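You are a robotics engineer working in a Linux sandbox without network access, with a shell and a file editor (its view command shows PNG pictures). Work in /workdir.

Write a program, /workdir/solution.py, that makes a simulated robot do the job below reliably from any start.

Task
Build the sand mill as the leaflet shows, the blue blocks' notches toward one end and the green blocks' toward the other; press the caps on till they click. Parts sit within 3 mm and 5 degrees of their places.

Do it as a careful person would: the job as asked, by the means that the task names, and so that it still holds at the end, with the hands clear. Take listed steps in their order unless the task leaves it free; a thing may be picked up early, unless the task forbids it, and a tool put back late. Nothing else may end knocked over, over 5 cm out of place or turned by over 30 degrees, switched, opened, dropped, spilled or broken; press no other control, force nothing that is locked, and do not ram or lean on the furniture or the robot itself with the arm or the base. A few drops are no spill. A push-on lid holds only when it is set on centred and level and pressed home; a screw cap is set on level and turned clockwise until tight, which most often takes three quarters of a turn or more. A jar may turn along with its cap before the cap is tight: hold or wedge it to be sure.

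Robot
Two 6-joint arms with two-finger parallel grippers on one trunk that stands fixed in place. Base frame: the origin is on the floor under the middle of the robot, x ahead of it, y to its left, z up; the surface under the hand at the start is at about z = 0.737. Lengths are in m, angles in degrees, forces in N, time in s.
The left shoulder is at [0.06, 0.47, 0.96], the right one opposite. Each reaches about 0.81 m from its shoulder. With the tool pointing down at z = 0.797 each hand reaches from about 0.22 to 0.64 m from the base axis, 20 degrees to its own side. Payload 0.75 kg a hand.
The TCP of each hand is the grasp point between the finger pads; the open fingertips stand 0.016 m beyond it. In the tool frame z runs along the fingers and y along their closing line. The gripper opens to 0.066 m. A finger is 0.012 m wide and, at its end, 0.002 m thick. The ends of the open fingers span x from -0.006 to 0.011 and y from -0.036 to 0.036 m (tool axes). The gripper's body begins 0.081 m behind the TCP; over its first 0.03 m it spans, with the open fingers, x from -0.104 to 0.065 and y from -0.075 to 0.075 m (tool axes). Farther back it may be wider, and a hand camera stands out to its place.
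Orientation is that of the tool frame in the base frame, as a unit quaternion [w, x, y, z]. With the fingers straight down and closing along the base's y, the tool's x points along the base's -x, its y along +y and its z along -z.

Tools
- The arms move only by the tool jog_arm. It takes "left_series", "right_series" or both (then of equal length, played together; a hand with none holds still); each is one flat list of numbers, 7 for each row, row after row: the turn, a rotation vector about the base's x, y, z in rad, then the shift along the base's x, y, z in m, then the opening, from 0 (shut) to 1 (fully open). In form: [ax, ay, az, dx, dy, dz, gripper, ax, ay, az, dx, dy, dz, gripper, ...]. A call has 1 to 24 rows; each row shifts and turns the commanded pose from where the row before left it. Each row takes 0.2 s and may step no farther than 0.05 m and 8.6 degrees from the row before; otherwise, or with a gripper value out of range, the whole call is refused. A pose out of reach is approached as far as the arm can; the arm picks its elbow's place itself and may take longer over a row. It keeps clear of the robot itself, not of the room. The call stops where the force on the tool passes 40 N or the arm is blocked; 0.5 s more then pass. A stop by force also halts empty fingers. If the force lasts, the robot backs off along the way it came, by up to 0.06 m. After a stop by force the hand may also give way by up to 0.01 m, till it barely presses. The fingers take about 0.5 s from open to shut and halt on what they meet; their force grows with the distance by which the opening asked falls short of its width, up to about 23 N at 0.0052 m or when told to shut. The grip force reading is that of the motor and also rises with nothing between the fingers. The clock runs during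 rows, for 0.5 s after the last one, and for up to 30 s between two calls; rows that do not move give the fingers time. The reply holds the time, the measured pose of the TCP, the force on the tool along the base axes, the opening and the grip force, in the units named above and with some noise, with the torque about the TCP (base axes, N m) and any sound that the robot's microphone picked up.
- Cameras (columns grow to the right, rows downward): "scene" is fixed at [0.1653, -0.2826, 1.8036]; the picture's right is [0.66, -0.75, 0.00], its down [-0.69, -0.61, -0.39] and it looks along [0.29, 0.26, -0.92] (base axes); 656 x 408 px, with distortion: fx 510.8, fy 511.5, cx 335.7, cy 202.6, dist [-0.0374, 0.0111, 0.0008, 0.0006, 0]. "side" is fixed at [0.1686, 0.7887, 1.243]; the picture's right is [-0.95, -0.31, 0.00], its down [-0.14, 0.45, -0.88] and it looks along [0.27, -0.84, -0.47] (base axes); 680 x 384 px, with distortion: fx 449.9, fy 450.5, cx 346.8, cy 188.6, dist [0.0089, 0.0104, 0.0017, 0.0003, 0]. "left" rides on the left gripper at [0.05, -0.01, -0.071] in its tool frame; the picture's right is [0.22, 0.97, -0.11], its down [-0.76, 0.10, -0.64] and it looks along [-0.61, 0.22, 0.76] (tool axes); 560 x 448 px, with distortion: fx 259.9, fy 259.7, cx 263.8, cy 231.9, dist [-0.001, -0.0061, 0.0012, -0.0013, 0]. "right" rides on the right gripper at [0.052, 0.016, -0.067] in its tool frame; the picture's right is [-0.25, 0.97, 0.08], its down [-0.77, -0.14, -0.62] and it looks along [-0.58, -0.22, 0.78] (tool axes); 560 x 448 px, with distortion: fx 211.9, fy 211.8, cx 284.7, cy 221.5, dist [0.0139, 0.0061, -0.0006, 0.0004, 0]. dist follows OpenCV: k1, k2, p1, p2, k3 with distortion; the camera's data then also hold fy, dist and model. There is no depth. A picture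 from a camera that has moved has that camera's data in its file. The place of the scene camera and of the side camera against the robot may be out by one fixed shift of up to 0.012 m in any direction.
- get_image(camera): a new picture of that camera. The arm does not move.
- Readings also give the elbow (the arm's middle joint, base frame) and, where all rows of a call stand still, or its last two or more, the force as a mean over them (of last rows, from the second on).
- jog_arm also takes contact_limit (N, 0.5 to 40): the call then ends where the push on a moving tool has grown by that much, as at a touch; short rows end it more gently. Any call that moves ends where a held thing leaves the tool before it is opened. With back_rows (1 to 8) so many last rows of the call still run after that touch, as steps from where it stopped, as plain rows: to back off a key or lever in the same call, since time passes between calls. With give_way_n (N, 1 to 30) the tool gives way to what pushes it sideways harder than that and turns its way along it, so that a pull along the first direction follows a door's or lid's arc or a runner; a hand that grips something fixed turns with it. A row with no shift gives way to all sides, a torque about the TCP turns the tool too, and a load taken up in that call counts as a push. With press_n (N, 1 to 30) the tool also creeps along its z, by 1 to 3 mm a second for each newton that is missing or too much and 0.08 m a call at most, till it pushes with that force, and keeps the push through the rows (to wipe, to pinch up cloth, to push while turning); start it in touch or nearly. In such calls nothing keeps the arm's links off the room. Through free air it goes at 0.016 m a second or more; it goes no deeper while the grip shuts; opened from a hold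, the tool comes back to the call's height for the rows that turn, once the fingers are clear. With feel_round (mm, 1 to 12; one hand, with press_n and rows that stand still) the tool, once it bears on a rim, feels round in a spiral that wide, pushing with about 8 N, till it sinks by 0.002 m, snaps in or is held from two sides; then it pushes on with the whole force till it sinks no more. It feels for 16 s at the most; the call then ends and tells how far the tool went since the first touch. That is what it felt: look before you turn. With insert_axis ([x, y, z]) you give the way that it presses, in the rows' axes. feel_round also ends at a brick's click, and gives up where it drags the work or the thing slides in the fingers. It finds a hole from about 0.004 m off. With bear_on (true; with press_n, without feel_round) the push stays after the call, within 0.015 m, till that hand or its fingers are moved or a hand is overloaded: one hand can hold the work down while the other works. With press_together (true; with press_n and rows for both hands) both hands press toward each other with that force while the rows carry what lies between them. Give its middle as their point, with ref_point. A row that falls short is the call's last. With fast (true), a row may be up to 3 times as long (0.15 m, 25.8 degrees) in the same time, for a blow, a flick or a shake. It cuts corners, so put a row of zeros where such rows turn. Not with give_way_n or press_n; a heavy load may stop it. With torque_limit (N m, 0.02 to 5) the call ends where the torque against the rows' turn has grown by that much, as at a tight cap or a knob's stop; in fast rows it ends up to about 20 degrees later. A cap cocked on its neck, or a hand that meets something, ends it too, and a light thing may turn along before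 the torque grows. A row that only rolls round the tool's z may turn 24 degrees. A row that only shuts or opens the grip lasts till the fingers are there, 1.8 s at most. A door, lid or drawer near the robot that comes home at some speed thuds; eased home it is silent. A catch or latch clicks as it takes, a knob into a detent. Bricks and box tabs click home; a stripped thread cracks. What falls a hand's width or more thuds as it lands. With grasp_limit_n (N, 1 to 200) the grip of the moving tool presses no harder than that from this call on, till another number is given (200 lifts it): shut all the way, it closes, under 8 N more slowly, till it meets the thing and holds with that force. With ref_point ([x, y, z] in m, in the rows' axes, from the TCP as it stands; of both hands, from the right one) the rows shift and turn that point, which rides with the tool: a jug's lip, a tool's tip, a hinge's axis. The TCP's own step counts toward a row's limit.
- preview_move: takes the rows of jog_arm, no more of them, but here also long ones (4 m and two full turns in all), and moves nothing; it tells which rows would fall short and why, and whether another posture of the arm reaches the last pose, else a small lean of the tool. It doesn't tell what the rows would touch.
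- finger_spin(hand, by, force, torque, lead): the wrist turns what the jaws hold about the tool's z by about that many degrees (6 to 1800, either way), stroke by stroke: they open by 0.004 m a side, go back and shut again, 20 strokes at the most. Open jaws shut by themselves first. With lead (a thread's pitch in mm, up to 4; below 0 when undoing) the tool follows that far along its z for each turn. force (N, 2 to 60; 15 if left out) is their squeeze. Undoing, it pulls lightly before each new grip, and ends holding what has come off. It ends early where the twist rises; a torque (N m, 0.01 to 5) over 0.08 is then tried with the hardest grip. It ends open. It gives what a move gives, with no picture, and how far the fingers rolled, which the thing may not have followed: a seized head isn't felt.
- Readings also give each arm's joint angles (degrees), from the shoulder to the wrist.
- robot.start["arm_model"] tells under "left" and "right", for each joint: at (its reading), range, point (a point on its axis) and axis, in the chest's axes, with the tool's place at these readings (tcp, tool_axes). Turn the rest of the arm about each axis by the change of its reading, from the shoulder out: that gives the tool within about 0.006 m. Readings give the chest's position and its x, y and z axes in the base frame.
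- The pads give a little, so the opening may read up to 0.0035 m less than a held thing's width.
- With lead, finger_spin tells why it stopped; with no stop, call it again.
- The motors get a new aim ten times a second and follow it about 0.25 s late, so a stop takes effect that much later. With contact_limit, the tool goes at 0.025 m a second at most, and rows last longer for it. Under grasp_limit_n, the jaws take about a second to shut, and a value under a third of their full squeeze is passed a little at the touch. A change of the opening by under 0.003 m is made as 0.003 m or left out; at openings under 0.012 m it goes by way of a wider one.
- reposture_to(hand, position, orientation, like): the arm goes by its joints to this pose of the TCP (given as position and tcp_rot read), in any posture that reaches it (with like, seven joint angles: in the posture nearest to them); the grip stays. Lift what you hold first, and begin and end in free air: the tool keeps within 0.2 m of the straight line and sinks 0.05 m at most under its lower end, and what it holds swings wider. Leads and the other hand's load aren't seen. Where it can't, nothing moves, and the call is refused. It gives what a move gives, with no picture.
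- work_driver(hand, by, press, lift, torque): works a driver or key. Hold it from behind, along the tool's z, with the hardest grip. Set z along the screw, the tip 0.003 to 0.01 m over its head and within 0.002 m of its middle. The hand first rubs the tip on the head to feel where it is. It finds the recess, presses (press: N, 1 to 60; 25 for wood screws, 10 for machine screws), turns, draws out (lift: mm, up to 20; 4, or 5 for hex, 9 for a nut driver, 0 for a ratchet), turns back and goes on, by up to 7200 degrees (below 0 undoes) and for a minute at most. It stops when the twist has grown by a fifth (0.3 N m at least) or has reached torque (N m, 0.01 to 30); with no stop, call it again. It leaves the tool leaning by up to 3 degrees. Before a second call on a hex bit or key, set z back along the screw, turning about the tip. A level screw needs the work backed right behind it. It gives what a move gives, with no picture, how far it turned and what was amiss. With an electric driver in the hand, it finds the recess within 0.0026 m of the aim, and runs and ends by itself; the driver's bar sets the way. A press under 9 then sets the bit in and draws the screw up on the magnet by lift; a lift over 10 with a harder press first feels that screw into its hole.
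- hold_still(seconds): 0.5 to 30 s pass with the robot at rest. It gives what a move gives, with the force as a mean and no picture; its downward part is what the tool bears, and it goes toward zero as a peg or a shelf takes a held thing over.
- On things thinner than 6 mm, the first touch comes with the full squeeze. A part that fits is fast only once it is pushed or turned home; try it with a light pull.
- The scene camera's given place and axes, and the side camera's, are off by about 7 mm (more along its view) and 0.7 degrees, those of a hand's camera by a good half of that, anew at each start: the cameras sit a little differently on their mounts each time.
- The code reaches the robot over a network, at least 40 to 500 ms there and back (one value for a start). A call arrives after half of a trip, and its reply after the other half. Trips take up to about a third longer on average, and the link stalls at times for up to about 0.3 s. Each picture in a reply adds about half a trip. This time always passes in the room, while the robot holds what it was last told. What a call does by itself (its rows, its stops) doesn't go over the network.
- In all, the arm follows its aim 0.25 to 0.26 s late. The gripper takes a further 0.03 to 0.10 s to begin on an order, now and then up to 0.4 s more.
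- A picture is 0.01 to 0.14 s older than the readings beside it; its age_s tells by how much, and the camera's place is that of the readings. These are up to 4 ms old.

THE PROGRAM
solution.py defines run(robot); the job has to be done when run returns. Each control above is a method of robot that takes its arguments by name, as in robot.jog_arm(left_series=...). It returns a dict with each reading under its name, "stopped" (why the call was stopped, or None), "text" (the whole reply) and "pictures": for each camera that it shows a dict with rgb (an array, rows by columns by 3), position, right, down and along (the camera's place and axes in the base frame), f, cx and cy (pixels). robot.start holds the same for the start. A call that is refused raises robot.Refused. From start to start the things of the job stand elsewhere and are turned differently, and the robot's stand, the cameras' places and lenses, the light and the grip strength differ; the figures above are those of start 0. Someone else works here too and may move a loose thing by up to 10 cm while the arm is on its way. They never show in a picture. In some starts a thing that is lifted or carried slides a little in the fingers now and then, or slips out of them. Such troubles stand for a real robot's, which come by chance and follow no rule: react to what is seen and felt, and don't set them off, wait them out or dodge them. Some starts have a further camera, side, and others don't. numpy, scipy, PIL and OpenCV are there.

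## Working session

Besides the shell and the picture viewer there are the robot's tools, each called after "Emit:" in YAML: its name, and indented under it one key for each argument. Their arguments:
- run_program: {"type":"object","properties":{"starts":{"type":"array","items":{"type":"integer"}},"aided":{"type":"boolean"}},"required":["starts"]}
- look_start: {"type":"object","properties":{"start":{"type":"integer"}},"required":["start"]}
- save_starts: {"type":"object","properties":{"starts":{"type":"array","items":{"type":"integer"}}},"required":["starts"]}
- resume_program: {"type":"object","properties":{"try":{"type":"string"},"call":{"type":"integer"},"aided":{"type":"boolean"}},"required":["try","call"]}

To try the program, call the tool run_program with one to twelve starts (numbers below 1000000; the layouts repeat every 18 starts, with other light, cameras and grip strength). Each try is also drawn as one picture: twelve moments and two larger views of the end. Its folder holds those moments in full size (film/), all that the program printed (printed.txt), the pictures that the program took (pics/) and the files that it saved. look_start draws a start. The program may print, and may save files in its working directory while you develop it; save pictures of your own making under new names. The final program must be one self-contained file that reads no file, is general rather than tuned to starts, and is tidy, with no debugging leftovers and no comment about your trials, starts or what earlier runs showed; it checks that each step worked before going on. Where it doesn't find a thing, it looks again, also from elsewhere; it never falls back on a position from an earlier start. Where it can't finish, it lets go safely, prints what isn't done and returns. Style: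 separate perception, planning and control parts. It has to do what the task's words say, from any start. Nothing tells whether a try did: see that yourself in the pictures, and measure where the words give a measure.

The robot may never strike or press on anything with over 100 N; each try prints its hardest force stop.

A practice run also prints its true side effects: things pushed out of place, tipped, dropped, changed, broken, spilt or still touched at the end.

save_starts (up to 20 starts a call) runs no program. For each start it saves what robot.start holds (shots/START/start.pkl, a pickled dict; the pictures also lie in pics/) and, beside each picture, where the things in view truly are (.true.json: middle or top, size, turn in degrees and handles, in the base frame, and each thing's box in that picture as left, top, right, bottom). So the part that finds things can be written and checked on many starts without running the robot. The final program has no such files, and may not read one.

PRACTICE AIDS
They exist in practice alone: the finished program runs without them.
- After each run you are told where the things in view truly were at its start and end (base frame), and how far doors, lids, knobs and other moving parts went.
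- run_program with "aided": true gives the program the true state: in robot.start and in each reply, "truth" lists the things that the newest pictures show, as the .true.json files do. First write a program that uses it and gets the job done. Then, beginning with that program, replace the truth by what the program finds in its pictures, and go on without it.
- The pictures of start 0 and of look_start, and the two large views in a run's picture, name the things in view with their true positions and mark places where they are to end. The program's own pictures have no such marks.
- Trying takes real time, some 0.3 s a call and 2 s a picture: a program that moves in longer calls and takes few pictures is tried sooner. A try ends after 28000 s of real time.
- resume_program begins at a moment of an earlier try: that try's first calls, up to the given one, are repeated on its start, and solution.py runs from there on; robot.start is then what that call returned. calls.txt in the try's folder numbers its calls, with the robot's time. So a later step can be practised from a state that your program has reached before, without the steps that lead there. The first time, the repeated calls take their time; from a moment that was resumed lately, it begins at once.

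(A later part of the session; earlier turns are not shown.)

```bash
cd /workdir && cat src/25_colours* src/30_views* src/40_kin*
```

```text
# =====================================================================================
# Perception: colours, told relative to the table top so that a camera's cast drops out
# =====================================================================================

TABLE_TINT = np.array([-0.19, -0.05, 4.94], np.float32)
PAINTS = np.array([
    # hue, its half range, least and most saturation, least and most brightness
    (147, 24, 0.31, 9.00, -3.0, 1.0),    # blue
    (226, 20, 0.36, 9.00, -3.0, 1.0),    # green
    (62, 32, 0.26, 9.00, -3.0, 1.0),     # purple
    (-10, 38, 0.58, 9.00, -3.0, 1.0),    # red
    (-78, 17, 0.42, 9.00, -3.0, 1.0),    # yellow
    (-35, 35, 0.48, 9.00, -3.0, 1.0),    # orange
    (-20, 100, -1.0, 0.23, -0.7, 2.0),   # white
    (-60, 26, 0.17, 0.75, -1.2, 1.0),    # wood
    (-47, 24, 0.30, 1.05, -2.2, 0.3),    # brown
    (0, 360, -1.0, 0.30, -9.0, -0.55),   # black
    (0, 360, -1.0, 9.00, -9.0, -0.2),    # hole
    (195, 26, 0.10, 0.30, -1.0, 0.5),    # table
    (0, 360, -1.0, 9.00, -9.0, 9.0),     # other
], np.float32)


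def tint(colours):
    """Log red / green, log blue / green and log brightness."""
    logs = np.log(colours + np.float32(10))
    return np.stack([logs[..., 0] - logs[..., 1], logs[..., 2] - logs[..., 1], logs.mean(-1)], -1)


def table_tint(colours, earlier):
    """The commonest tint among colours that may be the table's. A camera's earlier findings narrow the search."""
    usual = np.median(earlier, 0) if len(earlier) > 2 else TABLE_TINT
    tints = tint(colours)
    tints = tints[(norm((tints - usual)[:, :2]) < (0.07 if len(earlier) > 2 else 0.23)) & (tints[:, 2] > 4.1)
                  & (tints[:, 0] + tints[:, 1] < -0.02)]
    if len(tints) < 30:
        return usual
    alike = norm(tints[::5, None, :2] - tints[:, :2]) < 0.04
    return np.median(tints[alike[alike.sum(1).argmax()]], 0)


def likeness(colours, paint, table):
    """From 0 to 1, how much the colours look like the paint."""
    red, blue, light = np.moveaxis(tint(colours) - np.append(0.85 * (table - TABLE_TINT)[:2], table[2]), -1, 0)
    hue, spread, palest, deepest, darkest, lightest = np.moveaxis(PAINTS[paint], -1, 0)
    depth = np.hypot(red, blue)
    margin = np.minimum.reduce([
        np.maximum((spread - abs(wrap(np.degrees(np.arctan2(blue, red)) - hue, 360))) / 12, (0.09 - depth) / 0.05),
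        (depth - palest) / 0.1, (deepest - depth) / 0.1, (light - darkest) / 0.3, (lightest - light) / 0.3])
    return np.clip(margin + 0.5, 0, 1)


def look_alike(paint, other):
    return paint == other or {paint, other} in ({RED, ORANGE}, {WOOD, BROWN}, {WOOD, YELLOW})


# =====================================================================================
# Perception: pictures, and fitting the shapes to their edges
# =====================================================================================

class View(Posed):
    """A picture with its lens and the pose of its camera (x right, y down, z ahead)."""

    def __init__(self, picture, earlier_tints=()):
        axes = np.stack([picture[name] for name in ("right", "down", "along")], 1)
        super().__init__(pose(Rotation.from_matrix(axes).as_matrix(), picture["position"]))
        self.image = picture["rgb"].astype(np.float32)
        self.size = np.array(self.image.shape[1::-1])
        self.focal = np.array([picture["f"], picture.get("fy", picture["f"])])
        self.middle = np.array([picture["cx"], picture["cy"]])
        self.distortion = np.array(picture.get("dist", np.zeros(5)), float)
        self.clear = np.ones(self.image.shape[:2], np.uint8)
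        self.table_tint = table_tint(self._over_table(), earlier_tints)
        self.paint_maps = {}
        self.robot = []                   # the robot's bodies when the picture was taken
        self.arm = self.angles = None     # the arm that bore the camera, and its readings then

    def _over_table(self):
        """A sample of the colours seen toward the middle of the table."""
        pixels = np.mgrid[4:self.size[0]:8, 4:self.size[1]:8].reshape(2, -1).T
        eye, rays = self.frame[:3, 3], self.rays(pixels)
        x, y, _ = (eye + rays * (eye[2] - TABLE_LEVEL) / np.maximum(-rays[:, 2:], 1e-3)).T
        columns, rows = pixels[(x > 0.22) & (x < 0.68) & (abs(y) < 0.55)].T
        return self.image[rows, columns]

    def project(self, points):
        """Pixels of points in the base frame; far outside the picture for those behind it."""
        local = (points - self.frame[:3, 3]) @ self.frame[:3, :3]
        flat = local[..., :2] / np.maximum(local[..., 2:], 1e-4)
        x, y = flat[..., 0], flat[..., 1]
        k1, k2, p1, p2, k3 = self.distortion
        r2 = x * x + y * y
        bend = flat * (r2 * (k1 + r2 * (k2 + r2 * k3)))[..., None] + np.stack(
            [2 * p1 * x * y + p2 * (r2 + 2 * x * x), p1 * (r2 + 2 * y * y) + 2 * p2 * x * y], -1)
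        return (flat + bend * (r2 < 3.5)[..., None]) * self.focal + self.middle

    def rays(self, pixels):
        flat = (np.asarray(pixels, float).reshape(-1, 1, 2) - self.middle) / self.focal
        flat = cv2.undistortPoints(flat, np.eye(3), self.distortion)[:, 0]
        return unit(np.column_stack([flat, np.ones(len(flat))])) @ self.frame[:3, :3].T

    def shows(self, pixels):
        """Which pixels lie in the picture, clear of the camera's own fingers."""
        inside = np.all((pixels > 3) & (pixels < self.size - 4), -1)
        index = np.where(inside[..., None], pixels + 0.5, 0).astype(int)
        return inside & (self.clear[index[..., 1], index[..., 0]] > 0)

    def colours(self, pixels):
        return cv2.remap(self.image, pixels.astype(np.float32), None, cv2.INTER_CUBIC,
                         borderMode=cv2.BORDER_REPLICATE).clip(0, 255)

    def paint_map(self, paint):
        """From 0 to 1, where the picture shows the paint."""
        if paint not in self.paint_maps:
            smooth = cv2.GaussianBlur(self.image, (0, 0), 0.7)
            self.paint_maps[paint] = (likeness(smooth, paint, self.table_tint) * self.clear).astype(np.float16)
        return self.paint_maps[paint]

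    def bare_table(self):
        return cv2.erode((self.paint_map(TABLE) > 0.4).astype(np.uint8), np.ones((3, 3), np.uint8))

    def sample(self, picture, points):
        """A map's values where points appear; 0 for those that don't."""
        pixels = self.project(points)
        shown = self.shows(pixels)
        index = np.where(shown[..., None], pixels + 0.5, 0).astype(int)
        return picture[index[..., 1], index[..., 0]].astype(np.float32) * shown

    def covered(self, bodies, margin):
        """The pixels that bodies cover, and so many more around them."""
        mask = np.zeros(self.image.shape[:2], np.uint8)
        for body in bodies:
            for solid in body.shape.solids:
                pixels = self.project(body.place(solid.corners)).clip(-20000, 20000)
                if abs(pixels).max() < 20000:
                    cv2.fillConvexPoly(mask, cv2.convexHull(pixels.round().astype(np.int32)), 1)
        return cv2.dilate(mask, np.ones((2 * margin + 1,) * 2, np.uint8))


def trace(bodies, origin, rays):
    """What each ray meets first: distance, index of the body, paint (-1: none) and normal."""
    depth = np.full(len(rays), np.inf)
    owner, paint = np.full((2, len(rays)), -1)
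    normal = np.zeros((len(rays), 3))
    for index, body in enumerate(bodies):
        axes = body.frame[:3, :3]
        start, local = (origin - body.frame[:3, 3]) @ axes / body.scale, rays @ axes
        offsets = np.array([solid.centre for solid in body.shape.solids]) - start
        radii = np.array([solid.radius for solid in body.shape.solids])
        along = (local @ offsets.T).max(0, initial=0.0)
        for solid in itertools.compress(body.shape.solids, norm(offsets) ** 2 - along ** 2 < radii ** 2):
            met, distance, face = solid.hit(start, local)
            first = distance * body.scale < depth[met]
            met = met[first]
            depth[met], normal[met] = distance[first] * body.scale, face[first] @ axes.T
            owner[met], paint[met] = index, solid.paint
    return depth, owner, paint, normal


class Outline:
    """Points along those edges of a body that a view should show, and where it shows them."""

    def __init__(self, view, body, bodies, spacing):
        self.view, self.body = view, body
        bodies = [body] + [other for other in bodies + view.robot if other is not body]
        self.points, self.tangents = self._sample(spacing)
        eye = view.frame[:3, 3]
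        sight = self.places() - eye
        across = unit(np.cross(sight, self.tangents @ body.frame[:3, :3].T)) * 0.6 / view.focal[0]
        rays = unit(np.vstack([unit(sight) - across, unit(sight) + across]))
        depth, owner, paint, normal = (np.stack(np.split(found, 2)) for found in trace(bodies, eye, rays))
        beyond = (depth - norm(sight)) / norm(sight) * view.focal[0]
        own = (owner == 0) & (abs(beyond) < 4)
        crease = np.sum(normal[0] * normal[1], 1) < 0.6
        step = (beyond.max(0) > 12) | (paint[0] != paint[1])
        keep = own.any(0) & (beyond.min(0) > -4) & (crease | step)
        keep &= ~np.isin(paint, (BLACK, OTHER)).all(0)
        self.points, self.tangents = self.points[keep], self.tangents[keep]
        self.paints, self.leniency = paint[:, keep], np.where(owner == 0, 0.05, 0.4)[:, keep]
        self.found, self.normals = np.zeros((2, len(self.points), 2))
        self.quality = np.zeros(len(self.points))

    def _sample(self, spacing):
        view, body = self.view, self.body
        solids = [solid for solid in body.shape.solids if solid.paint != OTHER]
        edges = np.vstack([solid.edges for solid in solids])
        normals = np.vstack([solid.edge_normals for solid in solids])
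        eye = (view.frame[:3, 3] - body.frame[:3, 3]) @ body.frame[:3, :3] / body.scale
        facing = np.einsum("ekj,ej->ek", normals, eye - edges[:, 0]) > 0
        sharp = np.sum(normals[:, 0] * normals[:, 1], 1) < 0.75
        edges = edges[(facing[:, 0] != facing[:, 1]) | (sharp & facing.any(1))]
        ranges = norm(edges - eye)
        spans = norm(np.diff(unit(edges - eye), axis=1)[:, 0]) * view.focal[0] / spacing
        ends = np.cumsum(spans)
        marks = np.arange(0.5, spans.sum(), max(1.0, spans.sum() * spacing / 2700))
        index = np.searchsorted(ends, marks)
        part = 1 - (ends[index] - marks) / spans[index]
        part = part * ranges[index, 0] / (part * ranges[index, 0] + (1 - part) * ranges[index, 1])
        runs = edges[index, 1] - edges[index, 0]
        points = edges[index, 0] + part[:, None] * runs
        shown = view.shows(view.project(body.place(points)))
        return points[shown], unit(runs[shown])

    def places(self):
        return self.body.place(self.points)

    def search(self, reach):
        """Look up to so many pixels across each edge for a step between the right colours."""
        if not len(self.points):
            return
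        view, places = self.view, self.places()
        pixels = view.project(places)
        along = unit(view.project(places + 1e-5 * self.tangents @ self.body.frame[:3, :3].T) - pixels)
        self.normals = np.column_stack([-along[:, 1], along[:, 0]])
        offsets = np.arange(-int(2 * reach) - 4, int(2 * reach) + 5) / 2
        line = pixels[:, None] + offsets[:, None] * self.normals[:, None]
        colour = np.mean([view.colours(line + side * along[:, None]) for side in (-1, 0, 1)], 0)
        change = colour[:, 2:] - colour[:, :-2]
        slope = np.sqrt((change @ (0.3, 0.59, 0.11)) ** 2 + 0.15 * np.sum(change ** 2, -1))
        before, here, after = slope[:, 2:-4], slope[:, 3:-3], slope[:, 4:-2]
        score = (here >= before) & (here > after) * view.shows(line[:, 4:-4])
        score = score * here ** 2 / (here ** 2 + 16) * (here / (here.max(1, keepdims=True) + 1e-6)) ** 0.5
        for side, beside in enumerate((colour[:, 1:-7], colour[:, 7:-1])):
            paint, opposite = self.paints[side], self.paints[1 - side]
            known = (paint >= 0) & (paint != OTHER)
            alike = likeness(beside, np.where(known, paint, opposite)[:, None], view.table_tint)
            alike = np.where(known[:, None], alike, 1 - alike)
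            score = score * (alike + (1 - alike) * self.leniency[side][:, None])
        best = (score * np.exp(-0.5 * (offsets[4:-4] / reach) ** 2)).argmax(1)
        pick = np.arange(len(best)), best
        peak = (before - after)[pick] / np.minimum((before - 2 * here + after)[pick], -1e-6) / 4
        self.found = pixels + (offsets[4:-4][best] + peak.clip(-0.25, 0.25))[:, None] * self.normals
        self.quality = score[pick] * np.where(self.paints[0] == self.paints[1], 0.5, 1.0)

    def misses(self):
        return np.sum((self.found - self.view.project(self.places())) * self.normals, 1)

    def gradients(self):
        """How each point's pixel moves across its edge for a shift of the point."""
        local = (self.places() - self.view.frame[:3, 3]) @ self.view.frame[:3, :3]
        depth = np.maximum(local[:, 2:], 5 * MM)
        lateral = self.normals * self.view.focal / depth
        ahead = -np.sum(lateral * local[:, :2] / depth, 1)
        return np.column_stack([lateral, ahead]) @ self.view.frame[:3, :3].T

    def confirmed(self):
        """For each point on a border between two colours, whether the picture bears it out."""
        borders = self.paints[0] != self.paints[1]
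        leeway = 0.75 + 0.4 * MM * norm(self.gradients())
        return ((abs(self.misses()) < leeway) & (self.quality > 0.15))[borders]

    def match(self):
        """The share of the borders that the picture bears out; low also if there are few."""
        confirmed = self.confirmed()
        return confirmed.sum() / (len(confirmed) + 3)


class Belief:
    """What is known of some things besides the pictures: misses() should be about 0, give or take 1."""

    def __init__(self, things, misses):
        self.things, self.misses = things, misses

    def rows(self, slots, width):
        before = self.misses()
        rows = np.zeros((len(before), width))
        for thing in (thing for thing in self.things if thing in slots):
            for column, step in enumerate(1e-6 * np.eye(thing.freedom), slots[thing].start):
                thing.nudge(step)
                rows[:, column] = (before - self.misses()) / 1e-6
                thing.nudge(-step)
        return rows


def spreads(turns, shifts):
    return np.concatenate([np.ones(3) * turns * DEG, np.ones(3) * shifts * MM])


def near_values(numbers, values, spread):
    return Belief([numbers], lambda: (values - numbers.values) / spread)


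def near_pose(thing, frame, spread, anchor=None):
    """That a thing is near a pose, which may be given in an anchor's frame."""
    if anchor is None:
        return Belief([thing], lambda: twist_between(thing.frame, frame) / spread)
    return Belief([thing, anchor], lambda: twist_between(inverse(anchor.frame) @ thing.frame, frame) / spread)


def edge_rows(outline, slots, width, tolerance, focus):
    """An outline's least-squares rows. Stray points count little, and a long outline's errors are partly shared."""
    misses, gradients, places = outline.misses(), outline.gradients(), outline.places()
    stress = np.ones(len(places)) if focus is None else 0.03 + 1 / (1 + (norm(places - focus) / (35 * MM)) ** 4)
    noise = 0.9 * tolerance * np.sqrt(1 + stress.sum() / 100)
    weights = np.sqrt(outline.quality * stress) / (1 + (misses / tolerance) ** 2) / noise
    rows = np.zeros((len(misses), width))
    for thing, sign in ((outline.body, 1), (outline.view, -1)):
        if thing in slots:
            rows[:, slots[thing]] = sign * np.hstack([np.cross(places - thing.frame[:3, 3], gradients), gradients])
    if outline.body.size in slots:
        rows[:, slots[outline.body.size].start] = np.sum(gradients * (places - outline.body.frame[:3, 3]), 1)
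    return rows * weights[:, None], misses * weights


def fit(pairs, bodies, beliefs, reaches=(8, 4, 2), focus=None):
    """Change the first thing of each belief till the edges match for each pair of a view and a body.

    The bodies hide one another. With a focus, the edges near that point count most. Returns the pairs' outlines.
    """
    slots, width = {}, 0
    for thing in dict.fromkeys(belief.things[0] for belief in beliefs):
        slots[thing] = slice(width, width + thing.freedom)
        width += thing.freedom
    for reach in reaches:
        outlines = [Outline(view, body, bodies, 3.0 if focus is None else 1.5) for view, body in pairs]
        for outline in outlines:
            outline.search(reach)
        known = np.vstack([belief.rows(slots, width) for belief in beliefs])
        for tolerance in reach * np.array([0.9, 0.6, 0.4, 0.3]):
            seen = [edge_rows(outline, slots, width, tolerance, focus) for outline in outlines if len(outline.points)]
            rows = np.vstack([known] + [rows for rows, _ in seen])
            misses = np.concatenate([belief.misses() for belief in beliefs] + [misses for _, misses in seen])
            step = np.linalg.solve(rows.T @ rows, rows.T @ misses)
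            for thing, slot in slots.items():
                thing.nudge(step[slot])
    return outlines


# =====================================================================================
# Models: the arms
# =====================================================================================

JOINT_AXES = (2, 1, 1, 2, 1, 2)
JOINT_LINKS = np.array([(0, 0, 0), (0, 0, 0), (0.05955, 0, 0.3), (0, 0, 0.2), (0, 0, 0.1), (0, 0, 0.1997)])
JOINT_LOW = np.array([-170, -95, 24, -170, 12, -170]) * DEG
JOINT_HIGH = np.array([170, 69.7, 170, 170, 122, 170]) * DEG
LINK_MASSES = np.array([0.0, 0.8, 0.3, 0.4, 0.3, 0.6])
LINK_CENTRES = np.array([(0, 0, 0), (0.02, 0, 0.2), (0, 0, 0.1), (0, 0, 0.05), (0, 0, 0.045), (-0.01, 0, -0.1)])


def link_frames(shoulder, angles):
    """The frame after each joint; the last is the tool's."""
    frames = [shoulder]
    for joint, (axis, link) in enumerate(zip(JOINT_AXES, JOINT_LINKS)):
        frames.append(frames[-1] @ pose(turn(axis, angles[..., joint]), link))
    return frames[1:]


def jacobian(frames, point):
    axes = np.array([frame[:3, axis] for frame, axis in zip(frames, JOINT_AXES)])
    return np.hstack([axes, np.cross(axes, point - np.array(frames)[:, :3, 3])]).T


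def solve_joints(shoulder, tool):
    """Joint angles of tool poses with the elbow up and the wrist bent forward; NaN out of reach."""
    local = inverse(shoulder) @ tool
    wrist = local[..., :3, 3] - JOINT_LINKS[5, 2] * local[..., :3, 2]
    upper, fore = norm(JOINT_LINKS[2]), JOINT_LINKS[3:5, 2].sum()
    crook = np.arctan2(JOINT_LINKS[2, 0], JOINT_LINKS[2, 2])
    cosine = (norm(wrist) ** 2 - upper ** 2 - fore ** 2) / (2 * upper * fore)
    elbow = np.where(abs(cosine) < 1, np.arccos(cosine.clip(-1, 1)), np.nan)
    waist = np.arctan2(wrist[..., 1], wrist[..., 0])
    lean = (np.arctan2(norm(wrist[..., :2]), wrist[..., 2])
            - np.arctan2(fore * np.sin(elbow), upper + fore * np.cos(elbow)))
    rest = np.swapaxes(turn(2, waist) @ turn(1, lean + elbow), -1, -2) @ local[..., :3, :3]
    return np.stack([waist, lean - crook, elbow + crook,
                     np.arctan2(rest[..., 1, 2], rest[..., 0, 2]),
                     np.arccos(rest[..., 2, 2].clip(-1, 1)),
                     np.arctan2(rest[..., 2, 1], -rest[..., 2, 0])], -1)


def weight_torques(frames):
    """What each joint bears of the arm's own weight, in N m."""
    centres = [carry(frame, centre[None])[..., 0, :] for frame, centre in zip(frames, LINK_CENTRES)]
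    torques = []
    for joint, (frame, axis) in enumerate(zip(frames, JOINT_AXES)):
        moment = sum(mass * (centre - frame[..., :3, 3]) for mass, centre in zip(LINK_MASSES[joint:], centres[joint:]))
        torques.append(np.sum(np.cross(moment, -9.81 * UP) * frame[..., :3, axis], -1))
    return np.stack(torques, -1)


class Arm:
    """What is known of an arm: its readings, how far they are out, and what it holds."""

    ERROR_SPREADS = np.repeat([1 * DEG, 4 * MM, 1.2 * DEG, 2.5 * DEG, 0.3 * DEG, 1.5 * MM], 3)

    def __init__(self, name, start):
        self.name = name
        self.side = 1 if name == "left" else -1
        self.park = np.array([-10 * self.side, -20, 100, 0, 85, 0]) * DEG
        self.shoulder = pose(None, (0.06, 0.47 * self.side, 0.96))
        self.errors = Numbers(*np.zeros(18))    # of the shoulder's pose, the joints' zeros, the tool's pose
        self.slack = np.zeros(6)                # what the last look found beyond these errors
        self.lens = View(start["pictures"][name])
        self.mount = inverse(self.read(start)) @ self.lens.frame
        self.load = self.hold = None            # the part in the fingers and its pose in the tool's frame

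    def read(self, reply):
        """Take in a reply's readings; returns the tool's pose as read."""
        read = np.array(reply[self.name + "_joint angles"])[[0, 1, 3, 4, 5, 6]] * DEG
        angles = read * (-self.side, 1, 1, -self.side, 1, -self.side)
        frames = link_frames(self.shoulder, angles)
        position = np.array(reply[self.name + "_position"])
        self.angles = angles + np.linalg.pinv(jacobian(frames, position)[3:]) @ (position - frames[-1][:3, 3])
        self.opening = reply[self.name + "_grip_width"]
        return pose(Rotation.from_quat(np.roll(reply[self.name + "_tcp_rot"], -1)).as_matrix(), position)

    def frames(self, angles):
        shoulder, zeros, tool = self.errors.values.reshape(3, 6)
        frames = link_frames(twisted(self.shoulder, shoulder), angles + zeros)
        return frames[:-1] + [twisted(frames[-1] @ twisted(pose(), tool), self.slack)]

    def tool(self, angles=None):
        return self.frames(self.angles if angles is None else angles)[-1]

    def solve(self, tools):
        """The joints' readings at which the tool truly has these poses; NaN where it can't."""
        shoulder, zeros, tool = self.errors.values.reshape(3, 6)
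        flanges = twisted(tools, -self.slack) @ inverse(twisted(pose(), tool))
        angles = solve_joints(twisted(self.shoulder, shoulder), flanges) - zeros
        return np.where(np.all((angles > JOINT_LOW) & (angles < JOINT_HIGH), -1, keepdims=True), angles, np.nan)

    def hand(self, tools, opening):
        """The fingers, the palm and the camera, for a tool pose or a stack of them."""
        fingers = [Body(shape, tools @ pose(None, np.multiply.outer(opening, (0, sign / 2, 0))))
                   for shape, sign in zip(FINGERS, SIGNS)]
        return fingers + [Body(PALM, tools), Body(CAMERAS[self.side], tools)]

    def bodies(self, angles=None, opening=None):
        frames = self.frames(self.angles if angles is None else angles)
        hand = self.hand(frames[-1], self.opening if opening is None else opening)
        return hand + [Body(FOREARM, frames[2]), Body(UPPER_ARM, frames[1])]

    def aim_camera(self, eyes, target, rolls):
        """Tool poses that put the camera at the eyes and show the target clear above the fingers."""
        ahead = unit(target - eyes)
        across = unit(np.cross(UP, target - self.shoulder[:3, 3]))
        across = unit(np.cross(UP, ahead) + 0.1 * across)
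        down = unit(np.cross(ahead, across))
        axes = np.stack([np.cross(down, ahead), down, ahead], -1) @ turn(2, rolls) @ turn(0, -23 * DEG)
        return pose(axes, eyes) @ inverse(self.mount)
```

```bash
cd /workdir && cat src/45_world*
```

```text
# =====================================================================================
# Perception: what is known of the scene, and how pictures bring it up to date
# =====================================================================================

class TableMap:
    """Where the table is free. What was never seen to be table is taken for a steep hill."""

    CELL = 10 * MM
    CORNER = np.array([0.0, -1.0])
    CELLS = (110, 200)
    PLATFORM_FRONT, PLATFORM_TOP = 0.185, 0.84    # of the robot's own stand

    def __init__(self, level):
        self.level = level
        self.seen = np.zeros(self.CELLS, bool)

    def update(self, views, parts):
        ground = np.dstack([np.moveaxis(np.indices(self.CELLS), 0, -1) * self.CELL + self.CORNER,
                            np.full(self.CELLS, self.level)])
        for view in views:
            self.seen |= view.sample(view.bare_table(), ground) > 0
        for part in parts:
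            self.seen |= part.distance(ground) < 25 * MM
        free = ndimage.binary_opening(ndimage.binary_closing(self.seen, iterations=2), iterations=2)
        patches = ndimage.label(free)[0]
        free = patches == np.bincount(patches[free], minlength=2)[1:].argmax() + 1
        far_things = ndimage.binary_opening(~free & (ground[..., 0] > 0.5), iterations=3)
        free &= ~np.logical_or.accumulate(far_things, 0)
        self.inland = ndimage.distance_transform_edt(free) * self.CELL
        beyond = ndimage.distance_transform_edt(~free) * self.CELL
        tallest = np.interp(ground[..., 0], (0.40, 0.55), (40 * MM, 280 * MM))
        self.heights = np.where(abs(ground[..., 1]) > 0.62, 8 * beyond, np.minimum(2.5 * beyond, tallest))

    def _at(self, grid, points):
        cells = ((points[..., :2] - self.CORNER) / self.CELL + 0.5).astype(int)
        return grid.take(np.ravel_multi_index(np.moveaxis(cells, -1, 0), self.CELLS, mode="clip"))

    def distance(self, points):
        heights = self._at(self.heights, points)
        platform = np.maximum(points[..., 0] - self.PLATFORM_FRONT, points[..., 2] - self.PLATFORM_TOP)
        return np.minimum((points[..., 2] - self.level - heights) * np.where(heights > 0, 0.5, 1.0), platform)

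    def rough_distance(self, points):
        return np.zeros(points.shape[:-1])

    def from_edge(self, points):
        return self._at(self.inland, points)


class World:
    """The parts, the table and the arms, as far as they are known."""

    SEARCH_AREA = np.array([(0.14, -0.80), (0.84, 0.66)])
    SEARCH_CELL = 6 * MM

    def __init__(self, start):
        self.arms = [Arm(name, start) for name in HANDS]
        self.size = Numbers(1.0)
        self.level = Numbers(TABLE_LEVEL)
        self.parts = []
        self.last_seen = {}    # for each kind, where one of it went missing
        self.table = None
        self.tints = {name: [] for name in start["pictures"]}
        self.fixed_cameras = {name: None for name in start["pictures"] if name not in HANDS}

    @property
    def base(self):
        return self.of_kind(BASE)[0]

    @property
    def scale(self):
        return self.size.values[0]

    def of_kind(self, kind):
        return [part for part in self.parts if part.kind is kind]

    def seated(self, seat):
        return next((part for part in self.parts if part.seat is seat), None)

    def open_seats(self):
        return [seat for seat in LEAFLET if not (self.seated(seat) and self.seated(seat).fast)]

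    def next_seat(self):
        return next(iter(self.open_seats()), None)

    def note_if_seated(self, part):
        seat = self.next_seat()
        if seat.kind is part.kind and part.at(self.seat_frame(seat)).distance(part.place(part.shape.corners)).max() < 3 * MM:
            part.seat, part.frame = seat, self.seat_frame(seat)

    def loose(self):
        """The things that are neither of the mill nor in a hand."""
        return [part for part in self.parts
                if part.seat is None and part.kind is not BASE and all(arm.load is not part for arm in self.arms)]

    def missing(self):
        return [kind for kind in KINDS if len(self.of_kind(kind)) < kind.count]

    def lose(self, part):
        """Have a part looked for again. The base is kept meanwhile, since the seats go by it."""
        self.last_seen[part.kind] = part.frame
        if part.kind is not BASE and part in self.parts:
            self.parts.remove(part)

    def seat_frame(self, seat):
        return self.base.frame @ seat.pose(self.scale)

    def work_space(self, frame=None):
        """The room around the mill in which nothing is put down."""
        return Body(WORK_SPACE, self.base.frame if frame is None else frame, self.size)

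    def other(self, arm):
        return self.arms[arm is self.arms[0]]

    def nearer_arm(self, *parts):
        return self.arms[int(np.mean([part.middle[1] for part in parts]) < -0.1)]

    def carry_loads(self):
        """Let what is held follow its hand, and what is seated the base."""
        for arm in self.arms:
            if arm.load:
                arm.load.frame = arm.tool() @ arm.hold
        for part in self.parts:
            if part.seat:
                part.frame = self.seat_frame(part.seat)

    def view(self, camera, picture):
        """A picture as a view from the best known pose of its camera."""
        view = View(picture, self.tints[camera][:9])
        self.tints[camera].append(view.table_tint)
        if self.fixed_cameras.get(camera) is not None:
            view.frame = self.fixed_cameras[camera]
        for arm in self.arms:
            if arm.name == camera:
                view.arm, view.angles, view.frame = arm, arm.angles, arm.tool() @ arm.mount
                view.clear = 1 - view.covered(arm.bodies()[:2], 5)
            else:
                view.robot += arm.bodies()
        return view

    def standing(self, kind, stance, yaws, spots):
        """Poses of a part that stands at these spots of the table."""
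        rest = kind.stances[stance]
        spots = np.asarray(spots)[..., :2]
        height = np.full(spots.shape[:-1] + (1,), self.level.values[0] + rest[2, 3] * self.scale)
        return pose(turn(2, yaws) @ rest[:3, :3], np.concatenate([spots, height], -1))

    def stance_of(self, part):
        rests = np.array([self.standing(part.kind, stance, 0.0, (0, 0)) for stance in range(len(part.kind.stances))])
        return int(norm(rests[:, 2] - part.frame[2]).argmin())

    def stands(self, part, turns, shifts):
        """The belief that a part rests near where it is now thought to."""
        if part.stance is None:
            return near_pose(part, part.frame, spreads(turns, shifts))
        yaw, spot = heading(part.frame @ inverse(part.kind.stances[part.stance])), part.frame[:3, 3]
        spread = spreads(np.array([0.1, 0.1, turns]), np.array([shifts, shifts, 0.3]))
        return Belief([part, self.level, self.size],
                      lambda: twist_between(part.frame, self.standing(part.kind, part.stance, yaw, spot)) / spread)

    def guesses(self, kind, stance, views, count=5):
        """The poses in which a part would best fill a space of its colour that has bare table around it."""
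        if kind in WHEELS and stance == 0:
            for rest, x in itertools.product(self.of_kind(WHEEL_REST), REST_SLOTS):
                yield self.standing(kind, 0, heading(rest.frame), rest.place(np.array([[x * MM, 0, 0]]))[0])
        cell, (low, high) = self.SEARCH_CELL, self.SEARCH_AREA
        skin = carry(kind.stances[stance], kind.coat) * self.scale
        ring = ring_around(carry(kind.stances[stance], kind.shape.corners) * self.scale, 15 * MM)
        yaws = kind.yaws(stance, 10)
        cells = np.append(((high - low) / cell).astype(int), round(skin[:, 2].max() / cell) + 1)
        places = np.moveaxis(np.indices(cells, np.float32), 0, -1) * cell + np.append(low, self.level.values)
        votes, voters, bare = np.zeros(cells, np.float32), 0.5, np.zeros(cells[:2], np.float32)
        for view in views:
            unclaimed = 1 - view.covered([part for part in self.parts if look_alike(part.kind.paint, kind.paint)], 2)
            vote = view.sample((view.paint_map(kind.paint) - 0.6 * view.paint_map(TABLE) + 1) * unclaimed, places)
            votes, voters = votes + vote - (vote > 0), voters + (vote > 0)
            bare = np.maximum(bare, view.sample(view.bare_table(), places[:, :, 0]))
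        for part in self.parts:
            bare[part.distance(places[:, :, 0]) < 25 * MM] = 1
        votes = votes / voters
        spots = np.argwhere(ndimage.maximum_filter(votes.max(2), 5) > 0.2)

        def means(grid, points):
            padded = np.pad(grid, ((30, 30), (30, 30), (0, 0)))
            strides = np.array(padded.strides) // padded.itemsize
            offsets = np.round(carry(pose(turn(2, yaws)), points) / cell).astype(int) @ strides
            return np.array([padded.take(((spots + 30) @ strides[:2])[:, None] + turned).mean(1) for turned in offsets])

        around = np.maximum(bare[..., None], 0.6 * (1 - votes[..., :1].clip(0)))
        filled = means(votes, skin).clip(0)
        scores = filled * means(around, ring) ** 2
        for _ in range(count):
            if scores.max(initial=0) < 0.03:
                return
            near = norm(spots - spots[scores.max(0).argmax()]) * cell < 0.4 * np.ptp(skin[:, :2], axis=0).max() + cell
            local, scores[:, near] = scores * filled ** 2 * near, 0
            for _ in yaws[:3]:
                turned, spot = np.unravel_index(local.argmax(), local.shape)
                yield self.standing(kind, stance, yaws[turned], low + spots[spot] * cell)
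                local[abs(wrap(yaws - yaws[turned], yaws[-1] + 10 * DEG)) < 25 * DEG] = 0

    def candidates(self, kind, views, guesses=None, doubt=(0.3, 1.5)):
        """Unknown parts of a kind that the views show near some stances and poses, with their outlines; the best first."""
        found = []
        for stance, frame in guesses or ((0, frame) for frame in self.guesses(kind, 0, views)):
            part = Part(kind, frame, self.size, stance)
            if any(norm(part.middle - other.middle) > 80 * MM and outlines[0].match() > 0.75 for other, outlines in found):
                continue
            seeing = [copy.copy(view) for view in self.seeing(part, views, 0.1 if guesses else 0.25)[:4]]
            beliefs = [self.stands(part, 15, 15)] + [near_pose(view, view.frame, spreads(*doubt)) for view in seeing]
            spans = [view.focal[0] * norm(kind.shape.high - kind.shape.low) / norm(part.middle - view.frame[:3, 3])
                     for view in seeing]
            reaches = np.geomspace(np.clip(max(spans, default=0) / 8, 10, 30), 2, 6)
            outlines = fit([(view, part) for view in seeing], self.parts, beliefs, reaches)
            if any(outline.match() > 0.55 and painted(outline.view, part, self.parts) > 0.6 for outline in outlines):
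                found.append((part, outlines))
        return sorted(found, key=lambda each: -sum((outline.confirmed() - (0.5 if each[0].stance is None else 0.4)).sum()
                                                   for outline in each[1]))

    def seeing(self, part, views, share=0.25):
        """The views that show a part's colour where it is, those that show most of it first."""
        places = part.place(part.kind.coat)
        shares = [view.sample(view.paint_map(part.kind.paint), places).mean() for view in views]
        areas = [(view.focal[0] / norm(part.middle - view.frame[:3, 3])) ** 2 for view in views]
        return [views[k] for k in np.argsort(np.multiply(shares, areas))[::-1] if shares[k] > share]

    def discover(self, kind, views, guesses=None, most=4):
        """Add the parts of a kind that are still missing, as far as the views show them."""
        for _ in range(min(most, kind.count - len(self.of_kind(kind)))):
            found = [part for part, _ in self.candidates(kind, views, guesses)
                     if all(np.mean(other.distance(part.place(part.shape.skin)) < MM) < 0.25 for other in self.parts)]
            if not found:
                return
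            part = found[0]
            if kind in BLOCKS and notch_evidence(part, views, self.parts) < 0:
                part.frame = part.frame @ pose(turn(2, np.pi))
                part.stance = part.stance and self.stance_of(part)
            self.parts.append(part)
            self.note_if_seated(part)

    def likely_spots(self, kind, views):
        """The middles of the likeliest places of a missing part."""
        spots = []
        for count, stance in itertools.product((1, 2), range(len(kind.stances))):
            for frame in self.guesses(kind, stance, views, count):
                middle = Body(kind.shape, frame, self.size).middle
                if all(norm(middle - spot) > 50 * MM for spot in spots):
                    spots.append(middle)
        return spots[:3]

    def rediscover(self, kind, views, hints):
        """Like discover, for parts that may lie in any stance, on other things, or near some hinted poses."""
        if kind is BASE:
            return self.rediscover_mill(views)
        guesses = [(stance, frame) for stance in range(len(kind.stances)) for frame in self.guesses(kind, stance, views, 2)]
        known = len(self.parts)
        self.discover(kind, views, guesses + [(None, frame) for frame in hints + [frame for _, frame in guesses]], 1)
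        return len(self.parts) > known

    def rediscover_mill(self, views):
        base, parts = self.base, self.parts
        solids = [Solid(carry(part.seat.pose(1.0), solid.corners) / MM, solid.paint)
                  for part in parts if part.seat for solid in part.shape.solids]
        self.parts = [part for part in parts if part is not base and not part.seat]
        found = self.candidates(Kind("mill", Shape(BASE.shape.solids + solids), WOOD, 1, spins(2, 1), []), views)
        self.parts = parts
        if found:
            base.frame = nearest(found[0][0].frame @ BASE.symmetries, base.frame)
            self.carry_loads()
        return bool(found)

    def audit(self, views):
        """Count those things as lost in whose place a view shows bare table."""
        for view in views:
            bare = view.bare_table()
            for part in self.loose() + [self.base]:
                seen = view.sample(bare, in_sight(view, part, self.parts))
                if seen.sum() > 0.4 * len(seen) + 15:
                    self.lose(part)

    def track(self, views, parts, reaches=(8, 4, 2), doubt=(2, 4), focus=None):
        """Fit these parts and the hands to fresh views. Returns how well the best view bears out each part."""
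        hands = {arm: Posed(arm.tool()) for arm in self.arms if arm.load in parts or any(view.arm is arm for view in views)}
        beliefs = [near_pose(hand, twisted(hand.frame, -0.3 * arm.slack), spreads(0.35, 1.2)) for arm, hand in hands.items()]
        beliefs += [near_pose(view, view.arm.mount, spreads(0.02, 0.1), hands[view.arm]) if view.arm
                    else near_pose(view, view.frame, spreads(0.05, 0.5)) for view in views]
        holders = {arm.load: arm for arm in hands}
        for part in parts:
            if part in holders:
                loose = spreads(0.3 if part.kind is CAP else np.array([1.5, 5, 1.5]), np.array([5, 1.5, 5]))
                beliefs.append(near_pose(part, holders[part].hold, loose, hands[holders[part]]))
            elif part.seat:
                beliefs.append(near_pose(part, part.seat.pose(self.scale), spreads(0.5, 0.6), self.base))
            else:
                beliefs.append(self.stands(part, *doubt))
        pairs = [(view, part) for part in parts for view in self.seeing(part, views, 0.01)]
        outlines = fit(pairs, self.parts, beliefs, reaches, focus)
        for arm, hand in hands.items():
            arm.slack = twist_between(twisted(arm.tool(), -arm.slack), hand.frame)
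            if arm.load in parts:
                arm.hold = inverse(hand.frame) @ arm.load.frame
        matches = {part: max([outline.match() for outline in outlines if outline.body is part], default=0.0) for part in parts}
        self.carry_loads()
        return matches

    def find_hold(self, arm, views):
        """Fit the part in a hand, which may have swung about the pinch. False if the views don't show it."""
        before, results = (arm.hold, arm.slack), []
        for angle in (0, -12, 12, -25, 25, -40, 40, -60, 60, -80, 80):
            arm.hold, arm.slack = pose(turn(1, angle * DEG), PINCH) @ shifted(before[0], -PINCH), before[1]
            self.carry_loads()
            results.append((self.track(views, [arm.load], (20, 10, 5, 3, 2))[arm.load], (arm.hold, arm.slack)))
            if results[-1][0] > 0.62:
                break
        match, found = max(results, key=lambda result: result[0] + 0.12 * (result is results[0]))
        arm.hold, arm.slack = found if match > 0.3 else before
        self.carry_loads()
        return match > 0.3

    def calibration_beliefs(self, views):
        beliefs = [near_values(self.size, 1.0, 0.06), near_values(self.level, TABLE_LEVEL, 10 * MM)]
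        beliefs += [near_values(arm.errors, 0.0, arm.ERROR_SPREADS) for arm in self.arms]
        return beliefs + [on_arm(view) if view.arm else near_pose(view, view.frame, spreads(1, 8)) for view in views]

    def register(self, views):
        """Find the base in each view by itself, and from that a first calibration of arms and cameras."""
        sights = {view: found[0] for view in views if (found := self.candidates(BASE, [view], doubt=(4, 15)))}
        if not all(any(view.arm is arm for view in sights) for arm in self.arms):
            return False
        poses = np.array([part.frame for part, _ in sights.values()])
        apart = norm(poses[:, None, :3, 3] - poses[:, :3, 3]) + 0.2 * abs(wrap(heading(poses)[:, None] - heading(poses), np.pi))
        base = Part(BASE, poses[apart.clip(0, 0.1).sum(1).argmin()], self.size)
        beliefs = self.calibration_beliefs(views) + [self.stands(base, 10, 40)]
        sightings = [sighted(base, view, inverse(outline.view.frame) @ nearest(part.frame @ BASE.symmetries, base.frame))
                     for view, (part, (outline,)) in sights.items()
                     if norm(part.middle - base.middle) < 0.1 and abs(wrap(heading(part.frame) - heading(base.frame), np.pi)) < 15 * DEG]
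        while sightings:
            fit([], [], beliefs + sightings, (1, 1))
            worst = max(sightings, key=lambda sighting: norm(sighting.misses()))
            if norm(worst.misses()) < 5:
                break
            sightings.remove(worst)
        self.parts = [base]
        return True

    def calibrate(self, views):
        """Fit the arms' errors, the cameras, the table's level, the kit's size and all parts together."""
        for view in (view for view in views if not view.arm and len(self.parts) > 1):
            fit([(view, part) for part in self.parts], self.parts, [near_pose(view, view.frame, spreads(1, 8))], (12, 8, 4, 2))
        pairs = [(view, part) for part in self.parts for view in self.seeing(part, views)]
        for reaches in ((5, 3), (2, 2)):
            beliefs = self.calibration_beliefs(views) + [self.stands(part, 10, 20) for part in self.parts]
            pairs = [(outline.view, outline.body) for outline in fit(pairs, self.parts, beliefs, reaches)
                     if outline.match() > 0.4]


def ring_around(points, margin, count=32):
    """Evenly spaced points on the ground around these points."""
    bearings = spins(2, 48)[np.arange(49) % 48, :3, 0]
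    hull = points[(bearings @ points.T).argmax(1)] * (1, 1, 0) + margin * bearings
    marks = np.append(0, np.cumsum(norm(np.diff(hull, axis=0))))
    return np.column_stack([np.interp(np.arange(count) * marks[-1] / count, marks, axis) for axis in hull.T])


def nearest(frames, frame):
    return frames[norm(twist_between(frames, frame)[:, :3]).argmin()]


def on_arm(view):
    """The belief that a hand's camera was where its arm's readings and errors put it."""
    arm = view.arm
    return Belief([view, arm.errors],
                  lambda: twist_between(view.frame, arm.tool(view.angles) @ arm.mount) / spreads(0.2, 0.7))


def sighted(part, view, relative):
    """The belief that a view saw a part at this pose of its own frame, at the part's present size."""
    turned, offset = relative[:3, :3], relative[:3, 3] / part.scale
    spread = spreads(0.5, 1.5) * (1 if view.arm else 3)
    return Belief([part, view, part.size],
                  lambda: twist_between(part.frame, view.frame @ pose(turned, offset * part.scale)) / spread)


def in_sight(view, part, bodies):
    """Those points of a part's coat that a view should show."""
    places = part.place(part.kind.coat)
    places = places[view.shows(view.project(places))]
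    eye = view.frame[:3, 3]
    _, owner, paint, _ = trace([part] + [body for body in bodies + view.robot if body is not part], eye, unit(places - eye))
    return places[(owner == 0) & (paint == part.kind.paint)]


def painted(view, part, bodies):
    """The share of a part's visible surface that has the part's colour in a view."""
    seen = view.sample(view.paint_map(part.kind.paint), in_sight(view, part, bodies))
    return seen.sum() / (len(seen) + 2)


def notch_evidence(block, views, bodies):
    """Above 0 if the views show the notch where the block's pose has it, below 0 if at the other end."""
    marks = itertools.product((1, -1), (-12, 12, -3, 0, 3), (-5, 0, 5))
    spots = block.place(np.array([(sign * (NOTCH_X + x) * MM, y * MM, block.shape.high[2]) for sign, x, y in marks]))
    evidence = 0.0
    for view in views:
        eye, pixels = view.frame[:3, 3], view.project(spots)
        hidden = trace([body for body in bodies + view.robot if body is not block], eye, unit(spots - eye))[0] < norm(spots - eye)
        if view.shows(pixels).all() and not hidden.any() and unit(eye - spots[0]) @ block.frame[:3, 2] > 0.25:
            light = tint(view.colours(pixels[None]))[..., 2].reshape(2, 5, 3)
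            dents = abs(light[:, 2:] - light[:, :2].mean(1, keepdims=True)).mean((1, 2))
            evidence += (dents[0] - dents[1]) * min(1.0, norm(pixels[0] - pixels[3]) / 20)
    return evidence


def calibrate_mount(arm, shots):
    """Find where a hand's camera truly sits, from pictures of its fingers at several openings."""
    camera = Posed(arm.mount)
    pairs, beliefs = [], [near_pose(camera, arm.mount, spreads(0.25, 4))]
    for picture, opening in shots:
        view = View(picture)
        view.frame = arm.mount
        view.robot = arm.hand(pose(), opening)[:2]
        pairs += [(view, finger) for finger in view.robot]
        beliefs.append(near_pose(view, pose(), spreads(0.01, 0.02), camera))
    outlines = fit(pairs, [], beliefs, (30, 15, 8, 4, 3))
    match = np.mean([outline.match() for outline in outlines])
    if match > 0.5:
        arm.mount = arm.lens.frame = camera.frame
        arm.lens.clear = 1 - arm.lens.covered(arm.hand(pose(), FULL_OPENING)[:2], 5)
    return match > 0.5
```

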